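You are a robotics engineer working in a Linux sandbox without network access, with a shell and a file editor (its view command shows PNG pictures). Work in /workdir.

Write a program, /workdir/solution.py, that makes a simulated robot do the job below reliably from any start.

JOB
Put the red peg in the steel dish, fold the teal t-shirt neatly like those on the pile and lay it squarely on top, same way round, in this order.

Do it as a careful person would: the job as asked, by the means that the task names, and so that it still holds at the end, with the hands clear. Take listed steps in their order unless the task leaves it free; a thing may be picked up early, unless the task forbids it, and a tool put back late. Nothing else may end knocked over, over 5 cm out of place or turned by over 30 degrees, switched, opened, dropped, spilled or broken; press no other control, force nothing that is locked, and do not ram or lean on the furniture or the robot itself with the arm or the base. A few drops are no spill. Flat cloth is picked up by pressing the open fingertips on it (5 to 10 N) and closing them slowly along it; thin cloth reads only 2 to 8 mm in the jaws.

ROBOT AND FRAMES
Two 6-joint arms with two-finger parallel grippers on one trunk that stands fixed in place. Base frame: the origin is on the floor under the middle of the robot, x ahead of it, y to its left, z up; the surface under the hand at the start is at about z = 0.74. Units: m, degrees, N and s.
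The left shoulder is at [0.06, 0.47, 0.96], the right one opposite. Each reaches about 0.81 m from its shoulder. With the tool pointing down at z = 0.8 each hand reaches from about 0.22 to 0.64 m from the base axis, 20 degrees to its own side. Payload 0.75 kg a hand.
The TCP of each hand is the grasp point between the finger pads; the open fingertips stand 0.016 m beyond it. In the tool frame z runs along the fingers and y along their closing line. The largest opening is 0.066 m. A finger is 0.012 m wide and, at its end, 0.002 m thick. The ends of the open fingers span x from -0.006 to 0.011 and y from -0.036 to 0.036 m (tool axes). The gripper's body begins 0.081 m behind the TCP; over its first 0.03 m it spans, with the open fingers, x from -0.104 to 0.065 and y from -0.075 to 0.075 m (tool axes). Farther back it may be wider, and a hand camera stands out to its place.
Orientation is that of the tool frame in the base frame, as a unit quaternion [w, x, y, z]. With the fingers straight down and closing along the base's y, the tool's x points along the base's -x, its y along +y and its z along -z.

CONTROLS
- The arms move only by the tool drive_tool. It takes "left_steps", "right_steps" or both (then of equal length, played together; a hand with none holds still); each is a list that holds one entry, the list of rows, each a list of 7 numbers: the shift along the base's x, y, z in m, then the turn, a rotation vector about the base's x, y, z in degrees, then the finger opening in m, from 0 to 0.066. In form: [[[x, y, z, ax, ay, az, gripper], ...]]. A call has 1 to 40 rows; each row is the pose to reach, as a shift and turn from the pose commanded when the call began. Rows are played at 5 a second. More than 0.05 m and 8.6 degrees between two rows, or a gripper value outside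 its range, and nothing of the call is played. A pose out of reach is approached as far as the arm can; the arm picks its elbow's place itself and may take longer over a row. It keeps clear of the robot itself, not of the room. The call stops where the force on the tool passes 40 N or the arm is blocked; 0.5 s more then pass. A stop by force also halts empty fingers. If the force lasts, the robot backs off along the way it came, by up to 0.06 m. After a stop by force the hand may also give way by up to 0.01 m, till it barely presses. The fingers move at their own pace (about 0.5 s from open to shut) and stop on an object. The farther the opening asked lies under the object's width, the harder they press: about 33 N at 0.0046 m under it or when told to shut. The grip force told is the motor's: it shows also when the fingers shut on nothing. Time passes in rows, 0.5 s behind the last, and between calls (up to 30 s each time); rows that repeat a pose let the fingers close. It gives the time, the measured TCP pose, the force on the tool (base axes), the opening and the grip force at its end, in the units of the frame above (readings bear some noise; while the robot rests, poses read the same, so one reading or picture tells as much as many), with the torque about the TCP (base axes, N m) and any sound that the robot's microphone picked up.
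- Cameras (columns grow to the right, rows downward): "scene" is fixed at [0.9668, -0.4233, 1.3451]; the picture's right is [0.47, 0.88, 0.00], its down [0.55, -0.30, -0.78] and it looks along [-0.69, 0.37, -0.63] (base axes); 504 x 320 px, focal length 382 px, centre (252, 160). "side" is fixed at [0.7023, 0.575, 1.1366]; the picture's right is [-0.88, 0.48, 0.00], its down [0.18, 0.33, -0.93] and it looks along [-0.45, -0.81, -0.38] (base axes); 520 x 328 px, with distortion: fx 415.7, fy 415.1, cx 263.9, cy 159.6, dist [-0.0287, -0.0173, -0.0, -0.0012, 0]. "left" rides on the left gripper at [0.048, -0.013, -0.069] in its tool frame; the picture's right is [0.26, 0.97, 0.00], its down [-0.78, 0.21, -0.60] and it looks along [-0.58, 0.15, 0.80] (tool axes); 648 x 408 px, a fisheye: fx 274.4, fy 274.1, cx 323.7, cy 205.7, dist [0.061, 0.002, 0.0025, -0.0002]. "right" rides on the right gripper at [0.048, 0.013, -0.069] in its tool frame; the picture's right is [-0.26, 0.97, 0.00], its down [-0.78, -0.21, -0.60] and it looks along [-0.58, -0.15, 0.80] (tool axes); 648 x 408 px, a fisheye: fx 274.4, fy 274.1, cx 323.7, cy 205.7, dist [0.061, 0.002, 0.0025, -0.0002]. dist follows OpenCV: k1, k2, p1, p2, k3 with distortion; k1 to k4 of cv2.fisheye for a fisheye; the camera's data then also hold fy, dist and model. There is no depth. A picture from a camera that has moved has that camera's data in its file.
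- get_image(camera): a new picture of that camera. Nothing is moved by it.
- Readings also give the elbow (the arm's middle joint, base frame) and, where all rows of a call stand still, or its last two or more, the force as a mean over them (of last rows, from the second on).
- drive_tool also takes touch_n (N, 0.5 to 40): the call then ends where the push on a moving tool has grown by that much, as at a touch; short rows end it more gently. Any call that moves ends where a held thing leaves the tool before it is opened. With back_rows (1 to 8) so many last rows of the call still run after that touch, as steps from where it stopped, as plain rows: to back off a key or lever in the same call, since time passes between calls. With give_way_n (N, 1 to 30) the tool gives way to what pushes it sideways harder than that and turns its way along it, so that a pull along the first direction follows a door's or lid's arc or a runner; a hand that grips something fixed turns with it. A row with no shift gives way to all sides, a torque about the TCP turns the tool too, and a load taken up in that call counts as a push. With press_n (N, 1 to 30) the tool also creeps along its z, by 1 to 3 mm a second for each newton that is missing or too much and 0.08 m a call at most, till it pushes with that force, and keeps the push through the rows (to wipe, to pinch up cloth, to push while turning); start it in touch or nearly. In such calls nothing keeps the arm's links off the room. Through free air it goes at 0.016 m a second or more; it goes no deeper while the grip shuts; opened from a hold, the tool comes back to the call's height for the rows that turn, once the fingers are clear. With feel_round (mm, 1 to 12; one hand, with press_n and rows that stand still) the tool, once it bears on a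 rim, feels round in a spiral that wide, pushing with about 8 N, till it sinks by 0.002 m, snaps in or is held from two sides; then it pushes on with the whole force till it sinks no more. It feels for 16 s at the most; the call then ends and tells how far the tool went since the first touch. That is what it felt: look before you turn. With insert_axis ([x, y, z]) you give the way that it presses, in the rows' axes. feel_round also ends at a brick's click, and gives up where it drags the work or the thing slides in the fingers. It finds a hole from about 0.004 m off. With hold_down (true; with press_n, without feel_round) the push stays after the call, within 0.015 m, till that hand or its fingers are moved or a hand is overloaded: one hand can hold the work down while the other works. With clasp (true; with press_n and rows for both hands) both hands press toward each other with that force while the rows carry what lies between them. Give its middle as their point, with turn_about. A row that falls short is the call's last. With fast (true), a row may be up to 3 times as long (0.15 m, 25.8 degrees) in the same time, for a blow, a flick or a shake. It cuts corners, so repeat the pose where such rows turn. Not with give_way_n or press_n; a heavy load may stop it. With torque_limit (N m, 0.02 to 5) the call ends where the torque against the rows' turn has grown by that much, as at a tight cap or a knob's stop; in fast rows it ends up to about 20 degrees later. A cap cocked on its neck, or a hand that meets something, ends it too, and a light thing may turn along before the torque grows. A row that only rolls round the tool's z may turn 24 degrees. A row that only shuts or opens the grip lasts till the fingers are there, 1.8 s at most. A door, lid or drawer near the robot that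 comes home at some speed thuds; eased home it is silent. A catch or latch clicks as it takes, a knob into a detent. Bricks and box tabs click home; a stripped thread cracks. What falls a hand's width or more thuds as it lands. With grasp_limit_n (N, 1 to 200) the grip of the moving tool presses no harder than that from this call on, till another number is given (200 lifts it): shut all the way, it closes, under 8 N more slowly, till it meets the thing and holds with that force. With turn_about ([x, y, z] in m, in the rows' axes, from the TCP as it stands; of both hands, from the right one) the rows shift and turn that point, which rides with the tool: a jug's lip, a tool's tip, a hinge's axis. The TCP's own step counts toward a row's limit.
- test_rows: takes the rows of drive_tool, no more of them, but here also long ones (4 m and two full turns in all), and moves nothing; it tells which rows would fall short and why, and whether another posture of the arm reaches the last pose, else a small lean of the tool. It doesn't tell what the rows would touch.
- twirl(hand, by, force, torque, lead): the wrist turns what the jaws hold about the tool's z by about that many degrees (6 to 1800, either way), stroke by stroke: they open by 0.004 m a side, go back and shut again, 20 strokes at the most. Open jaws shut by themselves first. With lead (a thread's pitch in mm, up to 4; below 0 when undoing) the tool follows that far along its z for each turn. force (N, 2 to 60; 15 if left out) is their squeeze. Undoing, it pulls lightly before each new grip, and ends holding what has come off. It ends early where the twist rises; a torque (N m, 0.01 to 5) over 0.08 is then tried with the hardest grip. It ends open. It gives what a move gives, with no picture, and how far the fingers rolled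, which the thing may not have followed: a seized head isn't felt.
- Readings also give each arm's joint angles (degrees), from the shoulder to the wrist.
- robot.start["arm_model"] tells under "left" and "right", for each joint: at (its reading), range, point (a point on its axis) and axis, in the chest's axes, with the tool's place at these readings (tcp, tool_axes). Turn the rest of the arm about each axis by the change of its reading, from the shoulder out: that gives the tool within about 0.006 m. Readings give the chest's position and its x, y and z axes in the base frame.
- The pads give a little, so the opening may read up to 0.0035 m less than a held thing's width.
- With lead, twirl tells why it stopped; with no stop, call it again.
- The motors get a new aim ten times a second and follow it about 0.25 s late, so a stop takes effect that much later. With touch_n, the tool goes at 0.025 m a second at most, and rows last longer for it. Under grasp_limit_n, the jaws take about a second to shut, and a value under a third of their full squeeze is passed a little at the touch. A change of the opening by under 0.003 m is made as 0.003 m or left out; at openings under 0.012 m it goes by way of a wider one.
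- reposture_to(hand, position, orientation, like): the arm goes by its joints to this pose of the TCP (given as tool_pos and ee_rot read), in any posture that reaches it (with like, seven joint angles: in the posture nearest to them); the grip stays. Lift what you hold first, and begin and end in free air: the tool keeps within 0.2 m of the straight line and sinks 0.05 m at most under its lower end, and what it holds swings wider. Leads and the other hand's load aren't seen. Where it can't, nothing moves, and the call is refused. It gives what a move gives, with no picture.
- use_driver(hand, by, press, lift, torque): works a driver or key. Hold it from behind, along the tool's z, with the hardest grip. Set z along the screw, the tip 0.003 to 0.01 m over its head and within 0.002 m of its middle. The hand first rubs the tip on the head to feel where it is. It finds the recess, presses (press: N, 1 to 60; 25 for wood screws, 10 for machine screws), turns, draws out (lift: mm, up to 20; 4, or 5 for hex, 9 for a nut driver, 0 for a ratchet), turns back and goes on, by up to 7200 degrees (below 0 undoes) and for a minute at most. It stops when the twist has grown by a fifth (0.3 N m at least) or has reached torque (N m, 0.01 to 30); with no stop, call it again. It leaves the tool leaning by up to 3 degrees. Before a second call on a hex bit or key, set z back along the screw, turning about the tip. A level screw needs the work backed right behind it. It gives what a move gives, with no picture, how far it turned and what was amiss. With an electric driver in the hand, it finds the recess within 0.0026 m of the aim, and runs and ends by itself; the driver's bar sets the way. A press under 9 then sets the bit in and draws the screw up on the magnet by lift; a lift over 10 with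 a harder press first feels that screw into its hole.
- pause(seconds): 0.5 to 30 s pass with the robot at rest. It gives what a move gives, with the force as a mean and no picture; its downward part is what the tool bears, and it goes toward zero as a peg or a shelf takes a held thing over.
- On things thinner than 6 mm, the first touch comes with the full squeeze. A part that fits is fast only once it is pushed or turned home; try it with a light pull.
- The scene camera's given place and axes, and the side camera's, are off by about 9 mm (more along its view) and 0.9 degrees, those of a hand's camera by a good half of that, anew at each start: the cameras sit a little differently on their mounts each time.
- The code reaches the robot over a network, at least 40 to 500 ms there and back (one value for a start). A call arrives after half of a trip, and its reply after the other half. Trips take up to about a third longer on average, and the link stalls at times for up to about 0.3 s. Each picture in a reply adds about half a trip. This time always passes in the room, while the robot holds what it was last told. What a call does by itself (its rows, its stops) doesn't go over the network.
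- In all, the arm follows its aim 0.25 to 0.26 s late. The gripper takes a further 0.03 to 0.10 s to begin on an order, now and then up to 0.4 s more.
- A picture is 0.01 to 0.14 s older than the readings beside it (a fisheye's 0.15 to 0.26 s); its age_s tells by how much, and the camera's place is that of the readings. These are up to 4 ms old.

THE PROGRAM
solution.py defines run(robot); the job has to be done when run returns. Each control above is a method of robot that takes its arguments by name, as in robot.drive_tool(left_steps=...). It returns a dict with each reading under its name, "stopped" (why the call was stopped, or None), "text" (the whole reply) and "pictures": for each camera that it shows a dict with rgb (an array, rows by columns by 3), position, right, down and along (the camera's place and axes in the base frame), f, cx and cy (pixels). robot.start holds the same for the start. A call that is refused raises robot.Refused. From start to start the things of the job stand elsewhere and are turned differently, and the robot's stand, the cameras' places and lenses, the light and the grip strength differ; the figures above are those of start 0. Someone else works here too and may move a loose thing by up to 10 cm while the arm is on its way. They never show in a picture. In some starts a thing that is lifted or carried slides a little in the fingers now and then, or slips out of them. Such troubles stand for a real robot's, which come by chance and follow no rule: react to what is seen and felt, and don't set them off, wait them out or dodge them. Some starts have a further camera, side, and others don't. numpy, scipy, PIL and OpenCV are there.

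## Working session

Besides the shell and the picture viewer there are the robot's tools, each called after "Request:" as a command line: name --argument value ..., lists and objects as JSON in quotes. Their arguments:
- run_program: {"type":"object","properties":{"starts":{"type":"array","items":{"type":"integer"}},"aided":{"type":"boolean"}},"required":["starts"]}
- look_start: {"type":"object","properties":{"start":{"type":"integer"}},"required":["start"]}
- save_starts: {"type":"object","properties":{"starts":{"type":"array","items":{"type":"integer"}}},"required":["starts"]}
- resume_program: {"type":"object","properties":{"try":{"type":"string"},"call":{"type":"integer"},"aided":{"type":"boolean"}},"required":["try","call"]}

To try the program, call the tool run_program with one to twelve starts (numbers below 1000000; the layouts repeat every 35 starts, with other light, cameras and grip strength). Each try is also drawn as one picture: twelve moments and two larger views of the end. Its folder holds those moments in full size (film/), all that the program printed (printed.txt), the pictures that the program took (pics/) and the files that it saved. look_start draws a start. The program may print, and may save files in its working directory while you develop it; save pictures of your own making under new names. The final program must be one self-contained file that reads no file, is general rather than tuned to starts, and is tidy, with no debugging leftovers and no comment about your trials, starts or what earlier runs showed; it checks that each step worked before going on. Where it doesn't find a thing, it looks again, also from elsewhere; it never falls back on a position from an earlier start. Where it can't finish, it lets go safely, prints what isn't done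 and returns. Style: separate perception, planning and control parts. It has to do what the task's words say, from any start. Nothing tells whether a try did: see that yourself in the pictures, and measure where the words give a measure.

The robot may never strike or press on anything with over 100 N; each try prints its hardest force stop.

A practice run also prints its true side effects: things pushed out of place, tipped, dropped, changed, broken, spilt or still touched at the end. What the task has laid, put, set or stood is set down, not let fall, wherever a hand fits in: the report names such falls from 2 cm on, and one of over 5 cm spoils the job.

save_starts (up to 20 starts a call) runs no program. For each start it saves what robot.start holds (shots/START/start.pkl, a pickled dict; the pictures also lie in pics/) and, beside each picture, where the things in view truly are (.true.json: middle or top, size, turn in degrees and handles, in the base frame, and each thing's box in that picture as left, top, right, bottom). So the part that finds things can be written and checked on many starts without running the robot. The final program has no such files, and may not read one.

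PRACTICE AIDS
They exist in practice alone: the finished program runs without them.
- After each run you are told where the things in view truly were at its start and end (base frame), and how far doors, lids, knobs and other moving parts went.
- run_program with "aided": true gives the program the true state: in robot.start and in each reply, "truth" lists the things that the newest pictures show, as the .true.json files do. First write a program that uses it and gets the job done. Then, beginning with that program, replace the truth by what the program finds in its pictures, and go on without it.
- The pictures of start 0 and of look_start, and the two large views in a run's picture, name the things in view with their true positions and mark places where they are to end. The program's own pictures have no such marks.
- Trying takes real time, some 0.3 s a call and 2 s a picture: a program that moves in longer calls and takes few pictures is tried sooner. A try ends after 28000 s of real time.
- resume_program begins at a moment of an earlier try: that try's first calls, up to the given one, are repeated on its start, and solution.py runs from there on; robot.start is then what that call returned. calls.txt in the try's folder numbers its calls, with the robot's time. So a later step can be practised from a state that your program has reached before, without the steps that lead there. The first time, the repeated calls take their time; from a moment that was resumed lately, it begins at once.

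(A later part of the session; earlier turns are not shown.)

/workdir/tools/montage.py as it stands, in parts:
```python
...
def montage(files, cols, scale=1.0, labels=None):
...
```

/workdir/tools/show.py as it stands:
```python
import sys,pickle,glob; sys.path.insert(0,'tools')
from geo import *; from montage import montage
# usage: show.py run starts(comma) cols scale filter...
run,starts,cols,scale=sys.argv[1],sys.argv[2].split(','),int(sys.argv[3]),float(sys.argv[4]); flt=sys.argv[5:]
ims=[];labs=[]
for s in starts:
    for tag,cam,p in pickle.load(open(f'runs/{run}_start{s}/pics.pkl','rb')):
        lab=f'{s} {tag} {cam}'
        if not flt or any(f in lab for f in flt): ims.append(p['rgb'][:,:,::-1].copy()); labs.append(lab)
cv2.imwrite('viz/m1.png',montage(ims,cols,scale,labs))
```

Request:
run_program --starts '[0,3,6,7,9,11,4,1]'

```text
start 0: the program ran to its end; ended at 219 s after 126 calls; force stops 1, the hardest at 40 N; side effects: none; picture: runs/011_start0/film.png
truly, at the start (base frame, m): red peg middle [0.318, -0.205, 0.748], turned -177.0 degrees; tee dish top [0.56, -0.35, 0.744], turned -90.0 degrees; teal t-shirt middle [0.492, 0.151, 0.742], its own corners (two of the hem, then the upper outer ends) [[0.312, -0.07, 0.742], [0.225, 0.252, 0.742], [0.537, 0.425, 0.743], [0.668, -0.062, 0.743]], the middle of its top edge [0.688, 0.204, 0.742], 100% lying open; folded orange t-shirt middle [0.345, -0.433, 0.792], turned -87.0 degrees; folded yellow t-shirt middle [0.358, -0.431, 0.771], turned -86.0 degrees; steel dish middle [0.56, -0.35, 0.754], turned -90.0 degrees; folded red t-shirt middle [0.351, -0.428, 0.75], turned -89.0 degrees; red peg box middle [0.43, -0.605, 0.755], turned -3.0 degrees; yellow laundry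 soap middle [0.295, -0.605, 0.755], turned 3.0 degrees; green starch box middle [0.42, -0.7, 0.756], turned 1.0 degrees; purple whitener bottle middle [0.53, -0.71, 0.775], turned -90.0 degrees
truly, at the end (base frame, m): red peg middle [0.31, -0.299, 0.748], turned -162.0 degrees; tee dish top [0.56, -0.35, 0.744], turned -90.0 degrees; teal t-shirt middle [0.27, -0.367, 0.79], its own corners (two of the hem, then the upper outer ends) [[0.283, -0.491, 0.814], [0.43, -0.439, 0.816], [0.27, -0.297, 0.767], [0.223, -0.288, 0.757]], the middle of its top edge [0.186, -0.24, 0.739], 31% lying open; folded orange t-shirt middle [0.345, -0.433, 0.792], turned -87.0 degrees; folded yellow t-shirt middle [0.358, -0.431, 0.771], turned -86.0 degrees; folded red t-shirt middle [0.351, -0.428, 0.75], turned -89.0 degrees; green key cap middle [0.37, 0.485, 0.75], turned 180.0 degrees; silver key cap middle [0.295, 0.485, 0.75], turned 180.0 degrees; silver key cap middle [0.37, 0.54, 0.75], turned 180.0 degrees; silver key cap middle [0.295, 0.54, 0.75], turned 180.0 degrees; yellow laundry soap middle [0.295, -0.605, 0.755], turned 3.0 degrees; black display block middle [0.465, 0.54, 0.746], turned -90.0 degrees; silver key cap middle [0.37, 0.595, 0.75], turned 180.0 degrees; red peg box middle [0.43, -0.624, 0.755], turned -4.0 degrees; red key cap middle [0.295, 0.595, 0.75], turned 180.0 degrees; steel dish middle [0.56, -0.35, 0.754], turned -90.0 degrees
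truly, parts that move: brown carton left top flap turns from 90 (shut) to 0 (open) degrees: 0 at the start, 0 to 0 on the way, 0 at the end; brown carton left wall turns from 90 (shut) to 0 (open) degrees: 2 at the start, 2 to 2 on the way, 2 at the end; brown carton front top flap turns from 90 (shut) to 0 (open) degrees: 0 at the start, 0 to 0 on the way, 0 at the end

start 3: the program ran to its end; ended at 172 s after 126 calls; force stops 0; side effects: child tee is still touched; picture: runs/011_start3/film.png
truly, at the start (base frame, m): red peg middle [0.437, -0.194, 0.748], turned 38.0 degrees; tee dish top [0.56, -0.35, 0.744], turned -90.0 degrees; teal t-shirt middle [0.517, 0.13, 0.742], its own corners (two of the hem, then the upper outer ends) [[0.31, -0.066, 0.742], [0.265, 0.264, 0.742], [0.597, 0.395, 0.743], [0.665, -0.105, 0.743]], the middle of its top edge [0.718, 0.157, 0.742], 100% lying open; folded orange t-shirt middle [0.342, -0.424, 0.792], turned -88.0 degrees; folded yellow t-shirt middle [0.355, -0.423, 0.771], turned -87.0 degrees; folded red t-shirt middle [0.347, -0.42, 0.75], turned -90.0 degrees; steel dish middle [0.56, -0.35, 0.754], turned -90.0 degrees
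truly, at the end (base frame, m): red peg middle [0.553, -0.347, 0.752], turned 87.0 degrees; tee dish top [0.557, -0.351, 0.744], turned -90.0 degrees; teal t-shirt middle [0.233, -0.375, 0.764], its own corners (two of the hem, then the upper outer ends) [[0.276, -0.456, 0.806], [0.421, -0.433, 0.812], [0.144, -0.313, 0.698], [0.162, -0.256, 0.726]], the middle of its top edge [0.169, -0.337, 0.617], 30% lying open; folded orange t-shirt middle [0.342, -0.424, 0.792], turned -88.0 degrees; folded yellow t-shirt middle [0.355, -0.423, 0.771], turned -87.0 degrees; folded red t-shirt middle [0.347, -0.42, 0.75], turned -90.0 degrees; green key cap middle [0.37, 0.485, 0.75], turned 180.0 degrees; silver key cap middle [0.295, 0.485, 0.75], turned 180.0 degrees; silver key cap middle [0.37, 0.54, 0.75], turned 180.0 degrees; silver key cap middle [0.295, 0.54, 0.75], turned 180.0 degrees; yellow laundry soap middle [0.295, -0.605, 0.755], turned 3.0 degrees; red peg box middle [0.43, -0.605, 0.755], turned -3.0 degrees; black display block middle [0.465, 0.54, 0.746], turned -90.0 degrees; silver key cap middle [0.37, 0.595, 0.75], turned 180.0 degrees; red key cap middle [0.295, 0.595, 0.75], turned 180.0 degrees; steel dish middle [0.557, -0.351, 0.754], turned -90.0 degrees

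start 6: the program ran to its end; ended at 173 s after 126 calls; force stops 1, the hardest at 50 N; side effects: none; picture: runs/011_start6/film.png
truly, at the start (base frame, m): red peg middle [0.283, -0.172, 0.748], turned -126.0 degrees; tee dish top [0.56, -0.35, 0.744], turned -90.0 degrees; teal t-shirt middle [0.493, 0.182, 0.742], its own corners (two of the hem, then the upper outer ends) [[0.288, -0.016, 0.742], [0.24, 0.314, 0.742], [0.571, 0.448, 0.743], [0.643, -0.052, 0.743]], the middle of its top edge [0.694, 0.211, 0.742], 100% lying open; folded orange t-shirt middle [0.343, -0.39, 0.792], turned -87.0 degrees; folded yellow t-shirt middle [0.356, -0.388, 0.771], turned -86.0 degrees; folded red t-shirt middle [0.349, -0.385, 0.75], turned -88.0 degrees; steel dish middle [0.56, -0.35, 0.754], turned -90.0 degrees; yellow laundry soap middle [0.295, -0.605, 0.755], turned 3.0 degrees; red peg box middle [0.43, -0.605, 0.755], turned -3.0 degrees
truly, at the end (base frame, m): red peg middle [0.283, -0.172, 0.748], turned -126.0 degrees; tee dish top [0.56, -0.35, 0.744], turned -90.0 degrees; teal t-shirt middle [0.311, -0.406, 0.823], its own corners (two of the hem, then the upper outer ends) [[0.431, -0.411, 0.82], [0.424, -0.442, 0.821], [0.297, -0.386, 0.825], [0.273, -0.423, 0.812]], the middle of its top edge [0.413, -0.435, 0.818], 23% lying open; folded orange t-shirt middle [0.344, -0.426, 0.792], turned -107.0 degrees; folded yellow t-shirt middle [0.358, -0.428, 0.771], turned -101.0 degrees; folded red t-shirt middle [0.352, -0.418, 0.75], turned -101.0 degrees; green key cap middle [0.37, 0.485, 0.75], turned 180.0 degrees; silver key cap middle [0.295, 0.485, 0.75], turned 180.0 degrees; silver key cap middle [0.37, 0.54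, 0.75], turned -180.0 degrees; silver key cap middle [0.295, 0.54, 0.75], turned -180.0 degrees; yellow laundry soap middle [0.295, -0.605, 0.755], turned 3.0 degrees; red peg box middle [0.43, -0.605, 0.755], turned -3.0 degrees; black display block middle [0.465, 0.54, 0.746], turned -90.0 degrees; silver key cap middle [0.37, 0.595, 0.75], turned 180.0 degrees; red key cap middle [0.295, 0.595, 0.75], turned 180.0 degrees; steel dish middle [0.56, -0.35, 0.754], turned -90.0 degrees

start 7: the program ran to its end; ended at 190 s after 126 calls; force stops 0; side effects: child tee is still touched; picture: runs/011_start7/film.png
truly, at the start (base frame, m): red peg middle [0.386, -0.184, 0.748], turned 26.0 degrees; tee dish top [0.51, -0.35, 0.744], turned -90.0 degrees; teal t-shirt middle [0.453, 0.11, 0.742], its own corners (two of the hem, then the upper outer ends) [[0.254, -0.095, 0.742], [0.196, 0.233, 0.742], [0.522, 0.378, 0.743], [0.61, -0.118, 0.743]], the middle of its top edge [0.653, 0.145, 0.742], 100% lying open; folded orange t-shirt middle [0.302, -0.422, 0.792], turned -91.0 degrees; folded yellow t-shirt middle [0.313, -0.425, 0.771], turned -90.0 degrees; steel dish middle [0.51, -0.35, 0.754], turned -90.0 degrees; folded red t-shirt middle [0.306, -0.421, 0.75], turned -93.0 degrees; red peg box middle [0.38, -0.605, 0.755], turned -3.0 degrees; yellow laundry soap middle [0.245, -0.605, 0.755], turned 3.0 degrees
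truly, at the end (base frame, m): red peg middle [0.505, -0.351, 0.752], turned 91.0 degrees; tee dish top [0.507, -0.351, 0.744], turned -90.0 degrees; teal t-shirt middle [0.264, -0.337, 0.791], its own corners (two of the hem, then the upper outer ends) [[0.257, -0.454, 0.845], [0.388, -0.422, 0.818], [0.282, -0.283, 0.755], [0.199, -0.249, 0.777]], the middle of its top edge [0.261, -0.19, 0.743], 31% lying open; folded orange t-shirt middle [0.304, -0.422, 0.792], turned -91.0 degrees; folded yellow t-shirt middle [0.315, -0.425, 0.771], turned -90.0 degrees; folded red t-shirt middle [0.308, -0.421, 0.75], turned -93.0 degrees; green key cap middle [0.32, 0.485, 0.75], turned 180.0 degrees; silver key cap middle [0.245, 0.485, 0.75], turned 180.0 degrees; silver key cap middle [0.32, 0.54, 0.75], turned 180.0 degrees; black display block middle [0.415, 0.54, 0.746], turned -90.0 degrees; silver key cap middle [0.245, 0.54, 0.75], turned 180.0 degrees; yellow laundry soap middle [0.245, -0.605, 0.755], turned 3.0 degrees; red peg box middle [0.38, -0.605, 0.755], turned -3.0 degrees; silver key cap middle [0.32, 0.595, 0.75], turned 180.0 degrees; steel dish middle [0.507, -0.351, 0.754], turned -90.0 degrees; red key cap middle [0.245, 0.595, 0.75], turned 180.0 degrees

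start 9: the program ran to its end; ended at 164 s after 126 calls; force stops 0; side effects: child tee is still touched; picture: runs/011_start9/film.png
truly, at the start (base frame, m): red peg middle [0.332, -0.154, 0.748], turned -148.0 degrees; tee dish top [0.51, -0.3, 0.744], turned -90.0 degrees; teal t-shirt middle [0.438, 0.18, 0.742], its own corners (two of the hem, then the upper outer ends) [[0.222, -0.006, 0.742], [0.193, 0.326, 0.742], [0.531, 0.442, 0.743], [0.574, -0.061, 0.743]], the middle of its top edge [0.64, 0.198, 0.742], 100% lying open; folded orange t-shirt middle [0.297, -0.328, 0.792], turned -95.0 degrees; folded yellow t-shirt middle [0.307, -0.334, 0.771], turned -94.0 degrees; folded red t-shirt middle [0.301, -0.33, 0.75], turned -97.0 degrees; steel dish middle [0.51, -0.3, 0.754], turned -90.0 degrees; red peg box middle [0.38, -0.555, 0.755], turned -3.0 degrees; yellow laundry soap middle [0.245, -0.555, 0.755], turned 3.0 degrees
truly, at the end (base frame, m): red peg middle [0.473, -0.192, 0.748], turned -90.0 degrees; tee dish top [0.51, -0.3, 0.744], turned -90.0 degrees; teal t-shirt middle [0.259, -0.244, 0.789], its own corners (two of the hem, then the upper outer ends) [[0.325, -0.377, 0.804], [0.382, -0.335, 0.81], [0.301, -0.186, 0.76], [0.221, -0.181, 0.768]], the middle of its top edge [0.237, -0.091, 0.747], 30% lying open; folded orange t-shirt middle [0.298, -0.329, 0.792], turned -95.0 degrees; folded yellow t-shirt middle [0.308, -0.335, 0.771], turned -94.0 degrees; folded red t-shirt middle [0.302, -0.331, 0.75], turned -97.0 degrees; green key cap middle [0.32, 0.535, 0.75], turned 180.0 degrees; silver key cap middle [0.245, 0.535, 0.75], turned 180.0 degrees; silver key cap middle [0.32, 0.59, 0.75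], turned 180.0 degrees; black display block middle [0.415, 0.59, 0.746], turned -90.0 degrees; silver key cap middle [0.245, 0.59, 0.75], turned 180.0 degrees; steel dish middle [0.51, -0.3, 0.754], turned -90.0 degrees; yellow laundry soap middle [0.245, -0.555, 0.755], turned 3.0 degrees; red peg box middle [0.38, -0.555, 0.755], turned -3.0 degrees; silver key cap middle [0.32, 0.645, 0.75], turned 180.0 degrees; red key cap middle [0.245, 0.645, 0.75], turned 180.0 degrees

start 11: the program ran to its end; ended at 179 s after 126 calls; force stops 0; side effects: none; picture: runs/011_start11/film.png
truly, at the start (base frame, m): red peg middle [0.444, -0.211, 0.748], turned -60.0 degrees; tee dish top [0.56, -0.35, 0.744], turned -90.0 degrees; teal t-shirt middle [0.471, 0.111, 0.742], its own corners (two of the hem, then the upper outer ends) [[0.265, -0.086, 0.742], [0.219, 0.243, 0.742], [0.55, 0.377, 0.743], [0.62, -0.123, 0.743]], the middle of its top edge [0.672, 0.139, 0.742], 100% lying open; folded orange t-shirt middle [0.344, -0.411, 0.792], turned -87.0 degrees; folded yellow t-shirt middle [0.357, -0.41, 0.771], turned -86.0 degrees; folded red t-shirt middle [0.351, -0.407, 0.75], turned -89.0 degrees; steel dish middle [0.56, -0.35, 0.754], turned -90.0 degrees; red peg box middle [0.43, -0.605, 0.755], turned -3.0 degrees; yellow laundry soap middle [0.295, -0.605, 0.755], turned 3.0 degrees
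truly, at the end (base frame, m): red peg middle [0.552, -0.345, 0.752], turned -89.0 degrees; tee dish top [0.559, -0.35, 0.744], turned -90.0 degrees; teal t-shirt middle [0.268, -0.351, 0.79], its own corners (two of the hem, then the upper outer ends) [[0.263, -0.358, 0.859], [0.431, -0.406, 0.82], [0.273, -0.29, 0.753], [0.194, -0.301, 0.752]], the middle of its top edge [0.187, -0.238, 0.733], 28% lying open; folded orange t-shirt middle [0.344, -0.411, 0.792], turned -87.0 degrees; folded yellow t-shirt middle [0.357, -0.41, 0.771], turned -86.0 degrees; folded red t-shirt middle [0.351, -0.407, 0.75], turned -89.0 degrees; green key cap middle [0.37, 0.485, 0.75], turned 180.0 degrees; silver key cap middle [0.295, 0.485, 0.75], turned 180.0 degrees; silver key cap middle [0.37, 0.54, 0.75], turned 180.0 degrees; silver key cap middle [0.295, 0.54, 0.75], turned 180.0 degrees; yellow laundry soap middle [0.295, -0.605, 0.755], turned 3.0 degrees; black display block middle [0.465, 0.54, 0.746], turned -90.0 degrees; red peg box middle [0.43, -0.605, 0.755], turned -3.0 degrees; silver key cap middle [0.37, 0.595, 0.75], turned 180.0 degrees; red key cap middle [0.295, 0.595, 0.75], turned 180.0 degrees; steel dish middle [0.559, -0.35, 0.754], turned -90.0 degrees

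start 4: the program ran to its end; ended at 166 s after 126 calls; force stops 0; side effects: none; picture: runs/011_start4/film.png
truly, at the start (base frame, m): red peg middle [0.341, -0.177, 0.748], turned 46.0 degrees; tee dish top [0.51, -0.35, 0.744], turned -90.0 degrees; teal t-shirt middle [0.431, 0.15, 0.742], its own corners (two of the hem, then the upper outer ends) [[0.219, -0.041, 0.742], [0.183, 0.29, 0.742], [0.518, 0.413, 0.743], [0.573, -0.089, 0.743]], the middle of its top edge [0.633, 0.172, 0.742], 100% lying open; steel dish middle [0.51, -0.35, 0.754], turned -90.0 degrees; folded orange t-shirt middle [0.294, -0.401, 0.792], turned -92.0 degrees; red peg box middle [0.38, -0.605, 0.755], turned -3.0 degrees; folded yellow t-shirt middle [0.305, -0.403, 0.771], turned -91.0 degrees; folded red t-shirt middle [0.298, -0.4, 0.75], turned -93.0 degrees; purple whitener bottle middle [0.48, -0.71, 0.775], turned -90.0 degrees; green starch box middle [0.37, -0.7, 0.756], turned 1.0 degrees; yellow laundry soap middle [0.245, -0.605, 0.755], turned 3.0 degrees; blue detergent bar middle [0.24, -0.7, 0.753], turned -2.0 degrees; leaflet middle [0.714, -0.81, 0.873], turned -90.0 degrees
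truly, at the end (base frame, m): red peg middle [0.464, -0.256, 0.764], turned 92.0 degrees; tee dish top [0.51, -0.35, 0.744], turned -90.0 degrees; teal t-shirt middle [0.335, -0.387, 0.791], its own corners (two of the hem, then the upper outer ends) [[0.372, -0.502, 0.747], [0.228, -0.561, 0.742], [0.369, -0.309, 0.801], [0.307, -0.255, 0.771]], the middle of its top edge [0.345, -0.234, 0.742], 36% lying open; folded orange t-shirt middle [0.302, -0.403, 0.792], turned -107.0 degrees; folded yellow t-shirt middle [0.303, -0.409, 0.771], turned -92.0 degrees; folded red t-shirt middle [0.297, -0.405, 0.75], turned -95.0 degrees; green key cap middle [0.32, 0.485, 0.75], turned 180.0 degrees; silver key cap middle [0.245, 0.485, 0.75], turned 180.0 degrees; silver key cap middle [0.32, 0.54, 0.75], turned -180.0 degrees; black display block middle [0.415, 0.54, 0.746], turned -90.0 degrees; silver key cap middle [0.245, 0.54, 0.75], turned -180.0 degrees; silver key cap middle [0.32, 0.595, 0.75], turned 180.0 degrees; steel dish middle [0.51, -0.35, 0.754], turned -90.0 degrees; red key cap middle [0.245, 0.595, 0.75], turned 180.0 degrees; yellow laundry soap middle [0.245, -0.605, 0.755], turned 3.0 degrees; red peg box middle [0.38, -0.605, 0.755], turned -3.0 degrees

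start 1: the program ran to its end; ended at 171 s after 126 calls; force stops 1, the hardest at 40 N; side effects: none; picture: runs/011_start1/film.png
truly, at the start (base frame, m): red peg middle [0.264, -0.159, 0.748], turned -177.0 degrees; tee dish top [0.56, -0.35, 0.744], turned -90.0 degrees; teal t-shirt middle [0.465, 0.13, 0.742], its own corners (two of the hem, then the upper outer ends) [[0.257, -0.065, 0.742], [0.214, 0.265, 0.742], [0.547, 0.395, 0.743], [0.611, -0.106, 0.743]], the middle of its top edge [0.666, 0.156, 0.742], 100% lying open; folded orange t-shirt middle [0.358, -0.343, 0.792], turned -92.0 degrees; folded yellow t-shirt middle [0.369, -0.346, 0.771], turned -91.0 degrees; folded red t-shirt middle [0.362, -0.342, 0.75], turned -93.0 degrees; steel dish middle [0.56, -0.35, 0.754], turned -90.0 degrees; red peg box middle [0.43, -0.605, 0.755], turned -3.0 degrees; yellow laundry soap middle [0.295, -0.605, 0.755], turned 3.0 degrees
truly, at the end (base frame, m): red peg middle [0.264, -0.159, 0.748], turned -177.0 degrees; tee dish top [0.56, -0.35, 0.744], turned -90.0 degrees; teal t-shirt middle [0.327, -0.331, 0.817], its own corners (two of the hem, then the upper outer ends) [[0.452, -0.336, 0.836], [0.453, -0.332, 0.821], [0.322, -0.286, 0.815], [0.313, -0.337, 0.809]], the middle of its top edge [0.433, -0.353, 0.821], 24% lying open; folded orange t-shirt middle [0.381, -0.35, 0.792], turned -92.0 degrees; folded yellow t-shirt middle [0.39, -0.352, 0.771], turned -91.0 degrees; folded red t-shirt middle [0.384, -0.349, 0.75], turned -94.0 degrees; green key cap middle [0.37, 0.485, 0.75], turned 180.0 degrees; silver key cap middle [0.295, 0.485, 0.75], turned 180.0 degrees; silver key cap middle [0.37, 0.54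, 0.75], turned 180.0 degrees; silver key cap middle [0.295, 0.54, 0.75], turned 180.0 degrees; steel dish middle [0.56, -0.35, 0.754], turned -90.0 degrees; black display block middle [0.465, 0.54, 0.746], turned -90.0 degrees; silver key cap middle [0.37, 0.595, 0.75], turned 180.0 degrees; red key cap middle [0.295, 0.595, 0.75], turned 180.0 degrees; yellow laundry soap middle [0.295, -0.605, 0.755], turned 3.0 degrees; red peg box middle [0.439, -0.627, 0.755], turned 0.0 degrees
truly, parts that move: brown carton left top flap turns from 90 (shut) to 0 (open) degrees: 0 at the start, 0 to 0 on the way, 0 at the end; brown carton left wall turns from 90 (shut) to 0 (open) degrees: 2 at the start, 2 to 2 on the way, 2 at the end; brown carton front top flap turns from 90 (shut) to 0 (open) degrees: 0 at the start, 0 to 0 on the way, 0 at the end; brown carton left bottom flap turns from 90 (shut) to 0 (open) degrees: 0 at the start, 0 to 0 on the way, 0 at the end
```

```bash
cd /workdir && for s in 0 3 6 7 9 11 4 1; do echo "-- $s"; grep -E "THINGS|MISSED|!!|Error" runs/011_start$s/log.txt | cut -c1-190; done; python3 tools/top.py 011 0,3,6,7,9,11,4,1 6 0.64 0.16,0.66,-0.14,0.36 near far half
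```

```text
-- 0
  THINGS peg ([0.432, -0.63], -2) dish ([0.559, -0.349], 88) pile (([0.348, -0.436], 4), array([0.181, 0.222, 0.794]))
  !! False stopped in row 3 (right hand): the force on the tool passed its limit at 40 N (the readings are from after the stop); the commanded pose is now the measured one ['stopped in row 3
  THINGS peg None dish ([0.563, -0.351], 88) pile (([0.348, -0.436], 4), array([0.181, 0.222, 0.794]))
  THINGS peg None dish ([0.563, -0.351], 88) pile (([0.346, -0.434], 3), array([0.181, 0.222, 0.794]))
-- 3
  THINGS peg ([0.441, -0.191], 38) dish ([0.565, -0.349], 88) pile (([0.349, -0.424], 3), array([0.18 , 0.221, 0.798]))
  THINGS peg ([0.558, -0.346], 87) dish ([0.563, -0.35], 88) pile (([0.349, -0.424], 3), array([0.18 , 0.221, 0.798]))
  THINGS peg ([0.558, -0.346], 87) dish ([0.563, -0.35], 88) pile (([0.349, -0.423], 2), array([0.18 , 0.221, 0.798]))
-- 6
  THINGS peg ([0.287, -0.173], 53) dish ([0.565, -0.352], 88) pile (([0.348, -0.392], 3), array([0.181, 0.223, 0.793]))
  !! False stopped in row 2 (right hand): the force on the tool passed its limit at 50 N (the readings are from after the stop); the commanded pose is now the measured one ['stopped in row 2
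  THINGS peg None dish ([0.564, -0.351], 88) pile (([0.348, -0.392], 3), array([0.181, 0.223, 0.793]))
  THINGS peg None dish ([0.564, -0.351], 88) pile (([0.353, -0.429], -16), array([0.181, 0.223, 0.793]))
-- 7
  THINGS peg ([0.384, -0.183], 25) dish ([0.511, -0.352], 92) pile (([0.302, -0.427], 1), array([0.184, 0.228, 0.793]))
  THINGS peg ([0.509, -0.35], -89) dish ([0.51, -0.35], 88) pile (([0.302, -0.427], 1), array([0.184, 0.228, 0.793]))
  THINGS peg ([0.509, -0.35], -89) dish ([0.51, -0.35], 88) pile (([0.305, -0.424], -1), array([0.184, 0.228, 0.793]))
-- 9
  THINGS peg ([0.334, -0.156], 32) dish ([0.511, -0.307], 88) pile (([0.295, -0.331], -5), array([0.181, 0.229, 0.795]))
  THINGS peg ([0.473, -0.203], 90) dish ([0.512, -0.308], 92) pile (([0.295, -0.331], -5), array([0.181, 0.229, 0.795]))
  THINGS peg ([0.473, -0.203], 90) dish ([0.512, -0.308], 92) pile (([0.294, -0.33], -6), array([0.181, 0.229, 0.795]))
-- 11
  THINGS peg ([0.443, -0.208], -57) dish ([0.562, -0.349], 92) pile (([0.347, -0.413], 4), array([0.182, 0.224, 0.8  ]))
  THINGS peg ([0.549, -0.341], 92) dish ([0.557, -0.345], 92) pile (([0.347, -0.413], 4), array([0.182, 0.224, 0.8  ]))
  THINGS peg ([0.549, -0.341], 92) dish ([0.557, -0.345], 92) pile (([0.353, -0.41], 3), array([0.182, 0.224, 0.8  ]))
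-- 4
  THINGS peg ([0.335, -0.176], 47) dish ([0.505, -0.352], 92) pile (([0.288, -0.408], -1), array([0.187, 0.233, 0.784]))
  THINGS peg ([0.462, -0.261], -88) dish ([0.507, -0.354], 88) pile (([0.288, -0.408], -1), array([0.187, 0.233, 0.784]))
  THINGS peg ([0.462, -0.261], -88) dish ([0.507, -0.354], 88) pile (([0.311, -0.382], 85), array([0.187, 0.233, 0.785]))
  !! False None ['right hand out of reach, approached as far as the arm can: row 36 (row 36: joint 6 at its end (1 is at the shoulder); short by 0.009 m and 5.0 degrees)']
  !! False None ['right hand out of reach, approached as far as the arm can: row 1 (row 1: joint 6 at its end (1 is at the shoulder); short by 0.011 m and 1.0 degrees)']
-- 1
  THINGS peg ([0.425, -0.633], -8) dish ([0.559, -0.352], 92) pile (([0.359, -0.347], -1), array([0.182, 0.223, 0.788]))
  !! False stopped in row 3 (right hand): the force on the tool passed its limit at 40 N (the readings are from after the stop); the commanded pose is now the measured one ['stopped in row 3
  THINGS peg None dish ([0.56, -0.348], 88) pile (([0.359, -0.347], -1), array([0.182, 0.223, 0.788]))
  THINGS peg None dish ([0.56, -0.348], 88) pile (([0.361, -0.345], -2), array([0.182, 0.224, 0.788]))
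```

View /workdir/viz/m1.png

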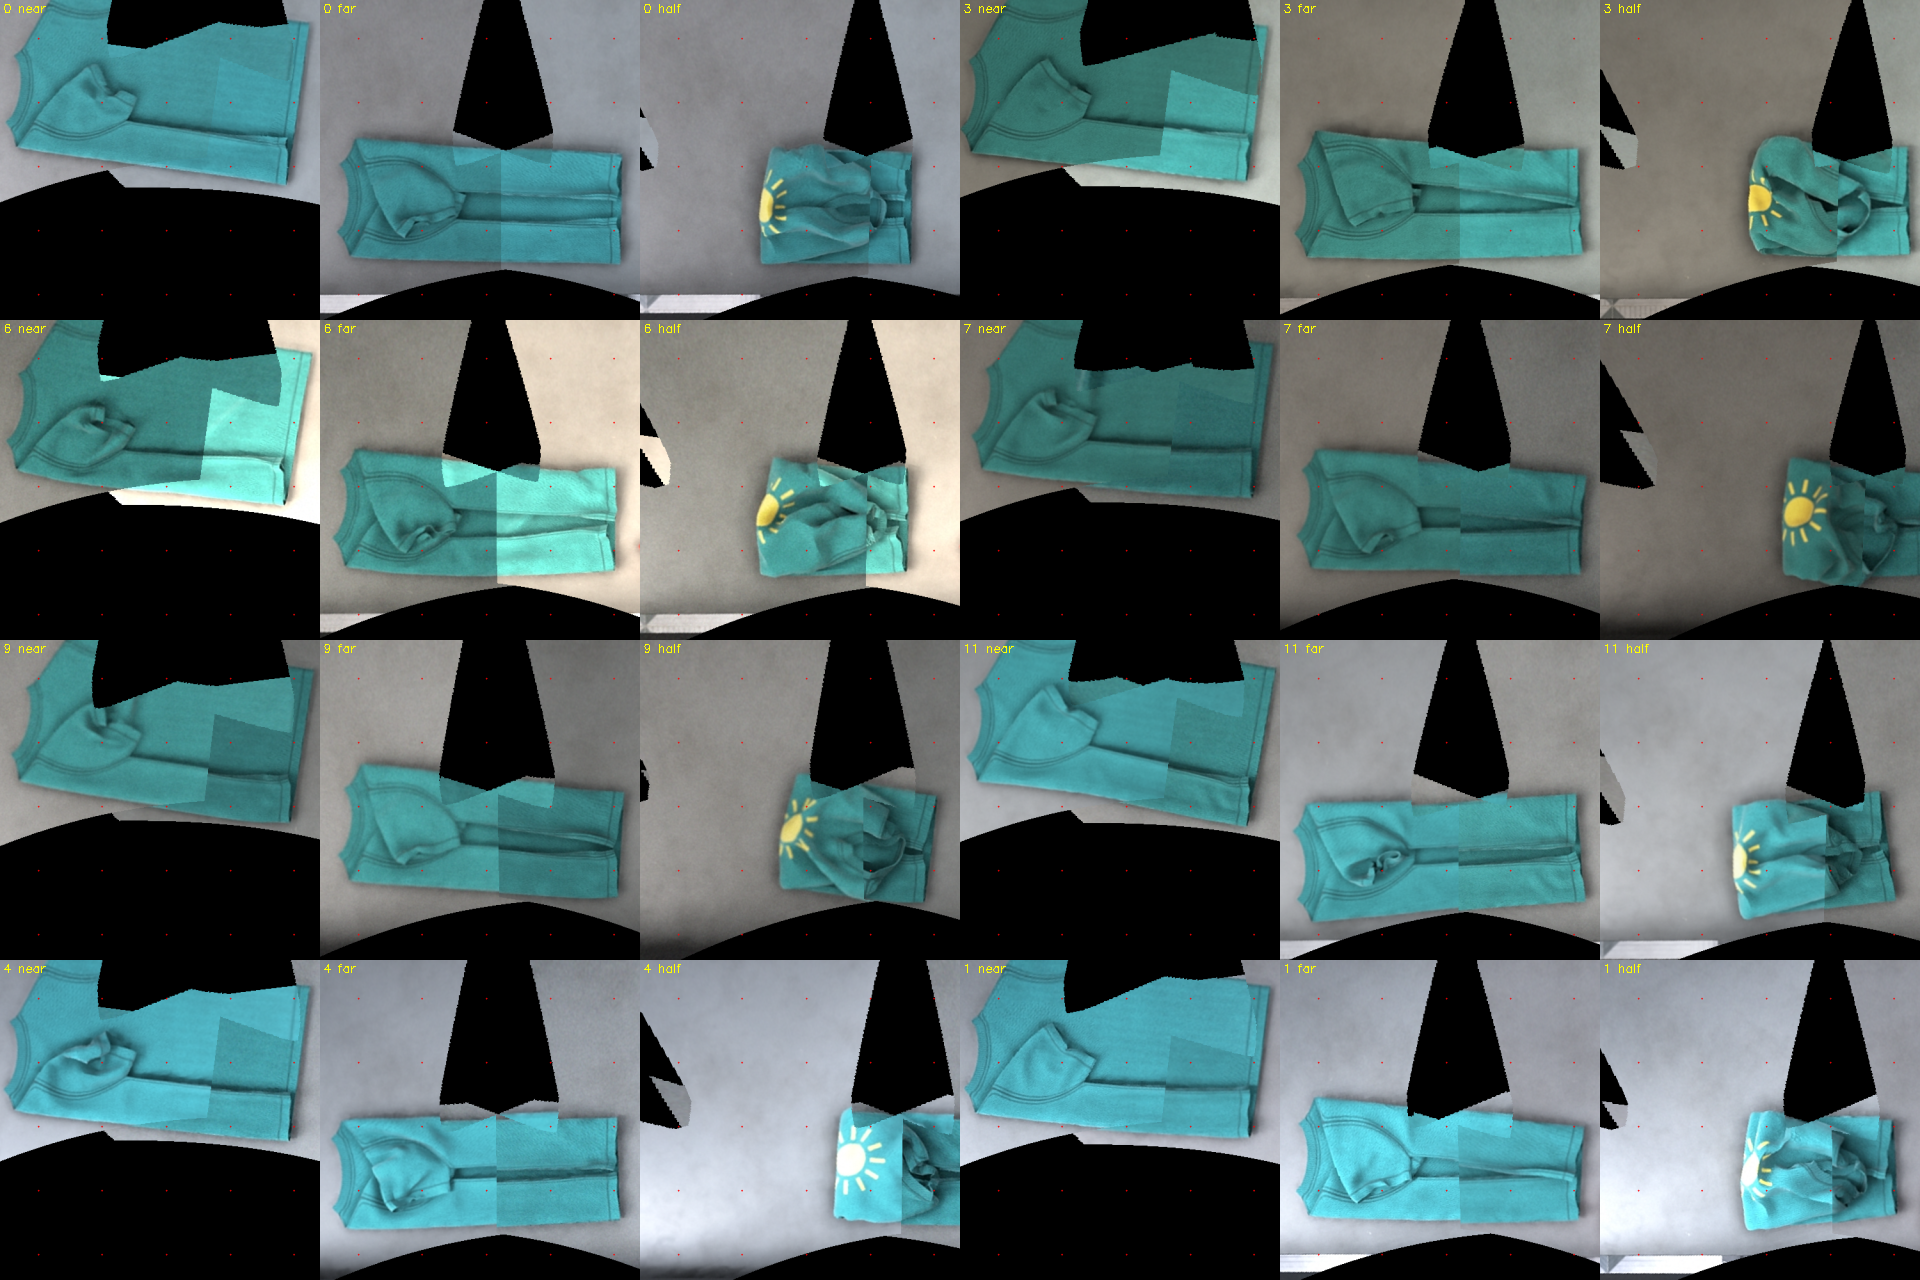

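```bash
cd /workdir && python3 - <<'E'
import sys,pickle; sys.path.insert(0,'tools')
from geo import *; from montage import montage
ims=[];labs=[]
for s in (0,6,1):
    for t,c,p in pickle.load(open(f'runs/011_start{s}/pics.pkl','rb')):
        if c=='scene': ims.append(p['rgb'][:240,:330,::-1].copy()); labs.append(f'{s} {t}')
cv2.imwrite('viz/m1.png',montage(ims,6,0.97,labs))
E
```

```text
(no output)
```

View /workdir/viz/m1.png

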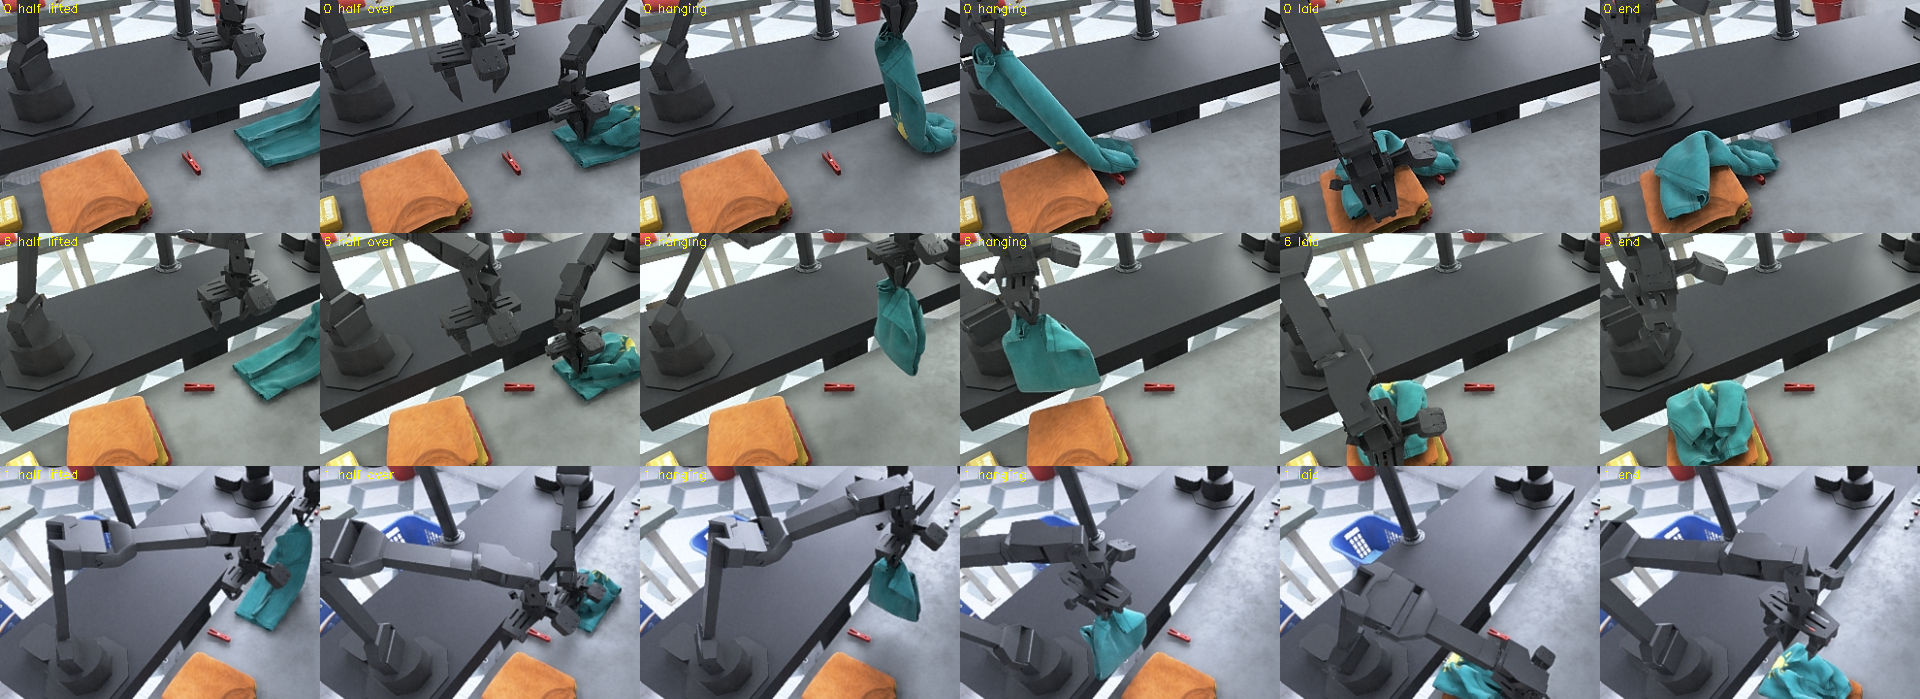

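```bash
cd /workdir && for s in 6 9 4 3; do echo "-- $s"; sed -n '/== peg/,/== slide1/p' runs/011_start$s/log.txt | grep -E "^t=" | cut -c1-125 | sed -n '3,10p'; done; python3 tools/show.py 011 6,9,4 5 0.58 'peg right' 'dish right'
```

```text
-- 6
t=25.6 right tip [ 0.397 -0.309  0.773] err [5. 3. 5.] dR [-0.1 -1.4 -0.5] F [-12.5  -4.4   3.7] w 0.04
t=26.9 right tip [ 0.402 -0.305  0.76 ] err [ 9.  7. 17.] dR [ 1.4 -2.9 -0.5] F [ 2.9  7.3 31.1] w 0.0391
t=27.9 right tip [ 0.399 -0.319  0.751] err [0. 0. 0.] dR [0. 0. 0.] F [-1.1  0.5 -8. ] w 0.0078
t=29.4 right tip [ 0.406 -0.317  0.884] err [ 6.  2. 13.] dR [ 0.8 -1.1 -0.4] F [-0.7 -0.6 -8.7] w 0.0
t=32.5 right tip [ 0.562 -0.391  0.908] err [-1. -1. -3.] dR [0.3 1.9 0. ] F [-23.8  -4.5  -3.8] w 0.0
t=34.5 right tip [ 0.56  -0.35   0.799] err [-4.  2. -3.] dR [0.8 1.1 0.2] F [3.6 0.  5.2] w 0.0
t=36.0 right tip [ 0.562 -0.35   0.753] err [-3.  2. -4.] dR [0.7 0.5 0.3] F [6.  0.4 4.9] w 0.0
t=37.2 right tip [ 0.561 -0.351  0.751] err [-3.  1. -6.] dR [0.4 0.5 0.2] F [-9.9 -2.9  3.2] w 0.036
-- 9
t=22.7 right tip [ 0.33  -0.161  0.766] err [-3. -4. -2.] dR [-0.2  0.2 -0.3] F [1.6 2.6 5.6] w 0.04
t=23.9 right tip [ 0.331 -0.161  0.743] err [-2. -4. -0.] dR [-0.  -0.  -0.3] F [-0.6  1.3  5.8] w 0.04
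t=25.2 right tip [ 0.332 -0.161  0.743] err [-2. -4. -0.] dR [ 0.   0.1 -0.1] F [-4.4 -2.7  8.1] w 0.0138
t=26.6 right tip [ 0.338 -0.155  0.867] err [5. 2. 4.] dR [ 0.  -0.5 -0.3] F [-1.2 -1.  -8. ] w 0.0138
t=29.2 right tip [ 0.509 -0.343  0.91 ] err [-0.  3. -1.] dR [0.1 2.4 0.5] F [-17.1  -4.8  -3.5] w 0.0138
t=31.1 right tip [ 0.466 -0.222  0.788] err [-9.  0. -6.] dR [ 0.2  1.6 -0.6] F [-3.4 -2.7  4.9] w 0.0138
t=32.6 right tip [ 0.474 -0.217  0.76 ] err [-2.  5. 11.] dR [ 1.2 -0.2 -0.4] F [-2.4 -1.1 23.1] w 0.0138
t=34.0 right tip [ 0.471 -0.22   0.745] err [-5.  1. -3.] dR [ 0.6  0.3 -0.3] F [2.9 1.3 5. ] w 0.0358
-- 4
t=25.4 right tip [ 0.332 -0.184  0.762] err [-2. -1. -6.] dR [-0.9  0.6  0.2] F [ -9.6 -10.8   3.1] w 0.0398
t=26.6 right tip [ 0.337 -0.178  0.742] err [ 3.  5. -1.] dR [ 0.2 -0.7  0.6] F [ 0.9  1.1 11. ] w 0.0398
t=27.8 right tip [ 0.338 -0.179  0.742] err [ 4.  4. -1.] dR [ 0.5 -0.7  0.6] F [ 3.4  2.4 10.4] w 0.0137
t=29.3 right tip [ 0.334 -0.181  0.863] err [1. 2. 0.] dR [0.2 0.4 0.6] F [-2.1 -1.1 -9.1] w 0.0137
t=31.5 right tip [ 0.507 -0.389  0.904] err [ 1.  1. -7.] dR [ 0.2  1.3 -0.8] F [-18.   -4.9  -2.2] w 0.0137
t=33.5 right tip [ 0.458 -0.267  0.787] err [-7. -5. -5.] dR [ 0.6  1.2 -1.3] F [4.2 1.5 4.2] w 0.0137
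t=34.9 right tip [ 0.461 -0.262  0.757] err [-4.  1.  9.] dR [ 0.7  0.  -0.2] F [-9.8 -6.2 21.3] w 0.0137
t=36.1 right tip [ 0.458 -0.263  0.745] err [-7. -0. -3.] dR [ 0.2  0.7 -0.1] F [-6.4 -3.5  4.9] w 0.0355
-- 3
t=24.1 right tip [ 0.439 -0.194  0.764] err [-3. -3. -4.] dR [-0.1  0.3 -0.1] F [ 0.3 -0.3  5.3] w 0.04
t=25.4 right tip [ 0.439 -0.193  0.743] err [-3. -3. -0.] dR [-0.1  0.4 -0.3] F [-2.1 -2.4  4.8] w 0.04
t=26.7 right tip [ 0.439 -0.192  0.742] err [-3. -2. -1.] dR [0.1 0.3 0.1] F [-0.1  0.9  6.7] w 0.0133
t=28.3 right tip [ 0.446 -0.186  0.868] err [4. 4. 5.] dR [0.5 0.  0.5] F [-2.5 -2.2 -8.2] w 0.0133
t=30.7 right tip [ 0.563 -0.389  0.909] err [-0. -1. -2.] dR [ 0.8  1.3 -0.8] F [-23.3  -5.   -4.5] w 0.0133
t=32.6 right tip [ 0.56  -0.347  0.79 ] err [-5.  2. -4.] dR [ 0.9  0.9 -0. ] F [6.2 0.7 4.4] w 0.0133
t=34.1 right tip [ 0.561 -0.347  0.748] err [-3.  2. -0.] dR [ 0.5  0.3 -0.3] F [6.8 1.6 7.9] w 0.0133
t=35.3 right tip [ 0.56  -0.347  0.746] err [-4.  2. -3.] dR [ 0.7  0.4 -0. ] F [4.7 1.8 6.4] w 0.0355
```

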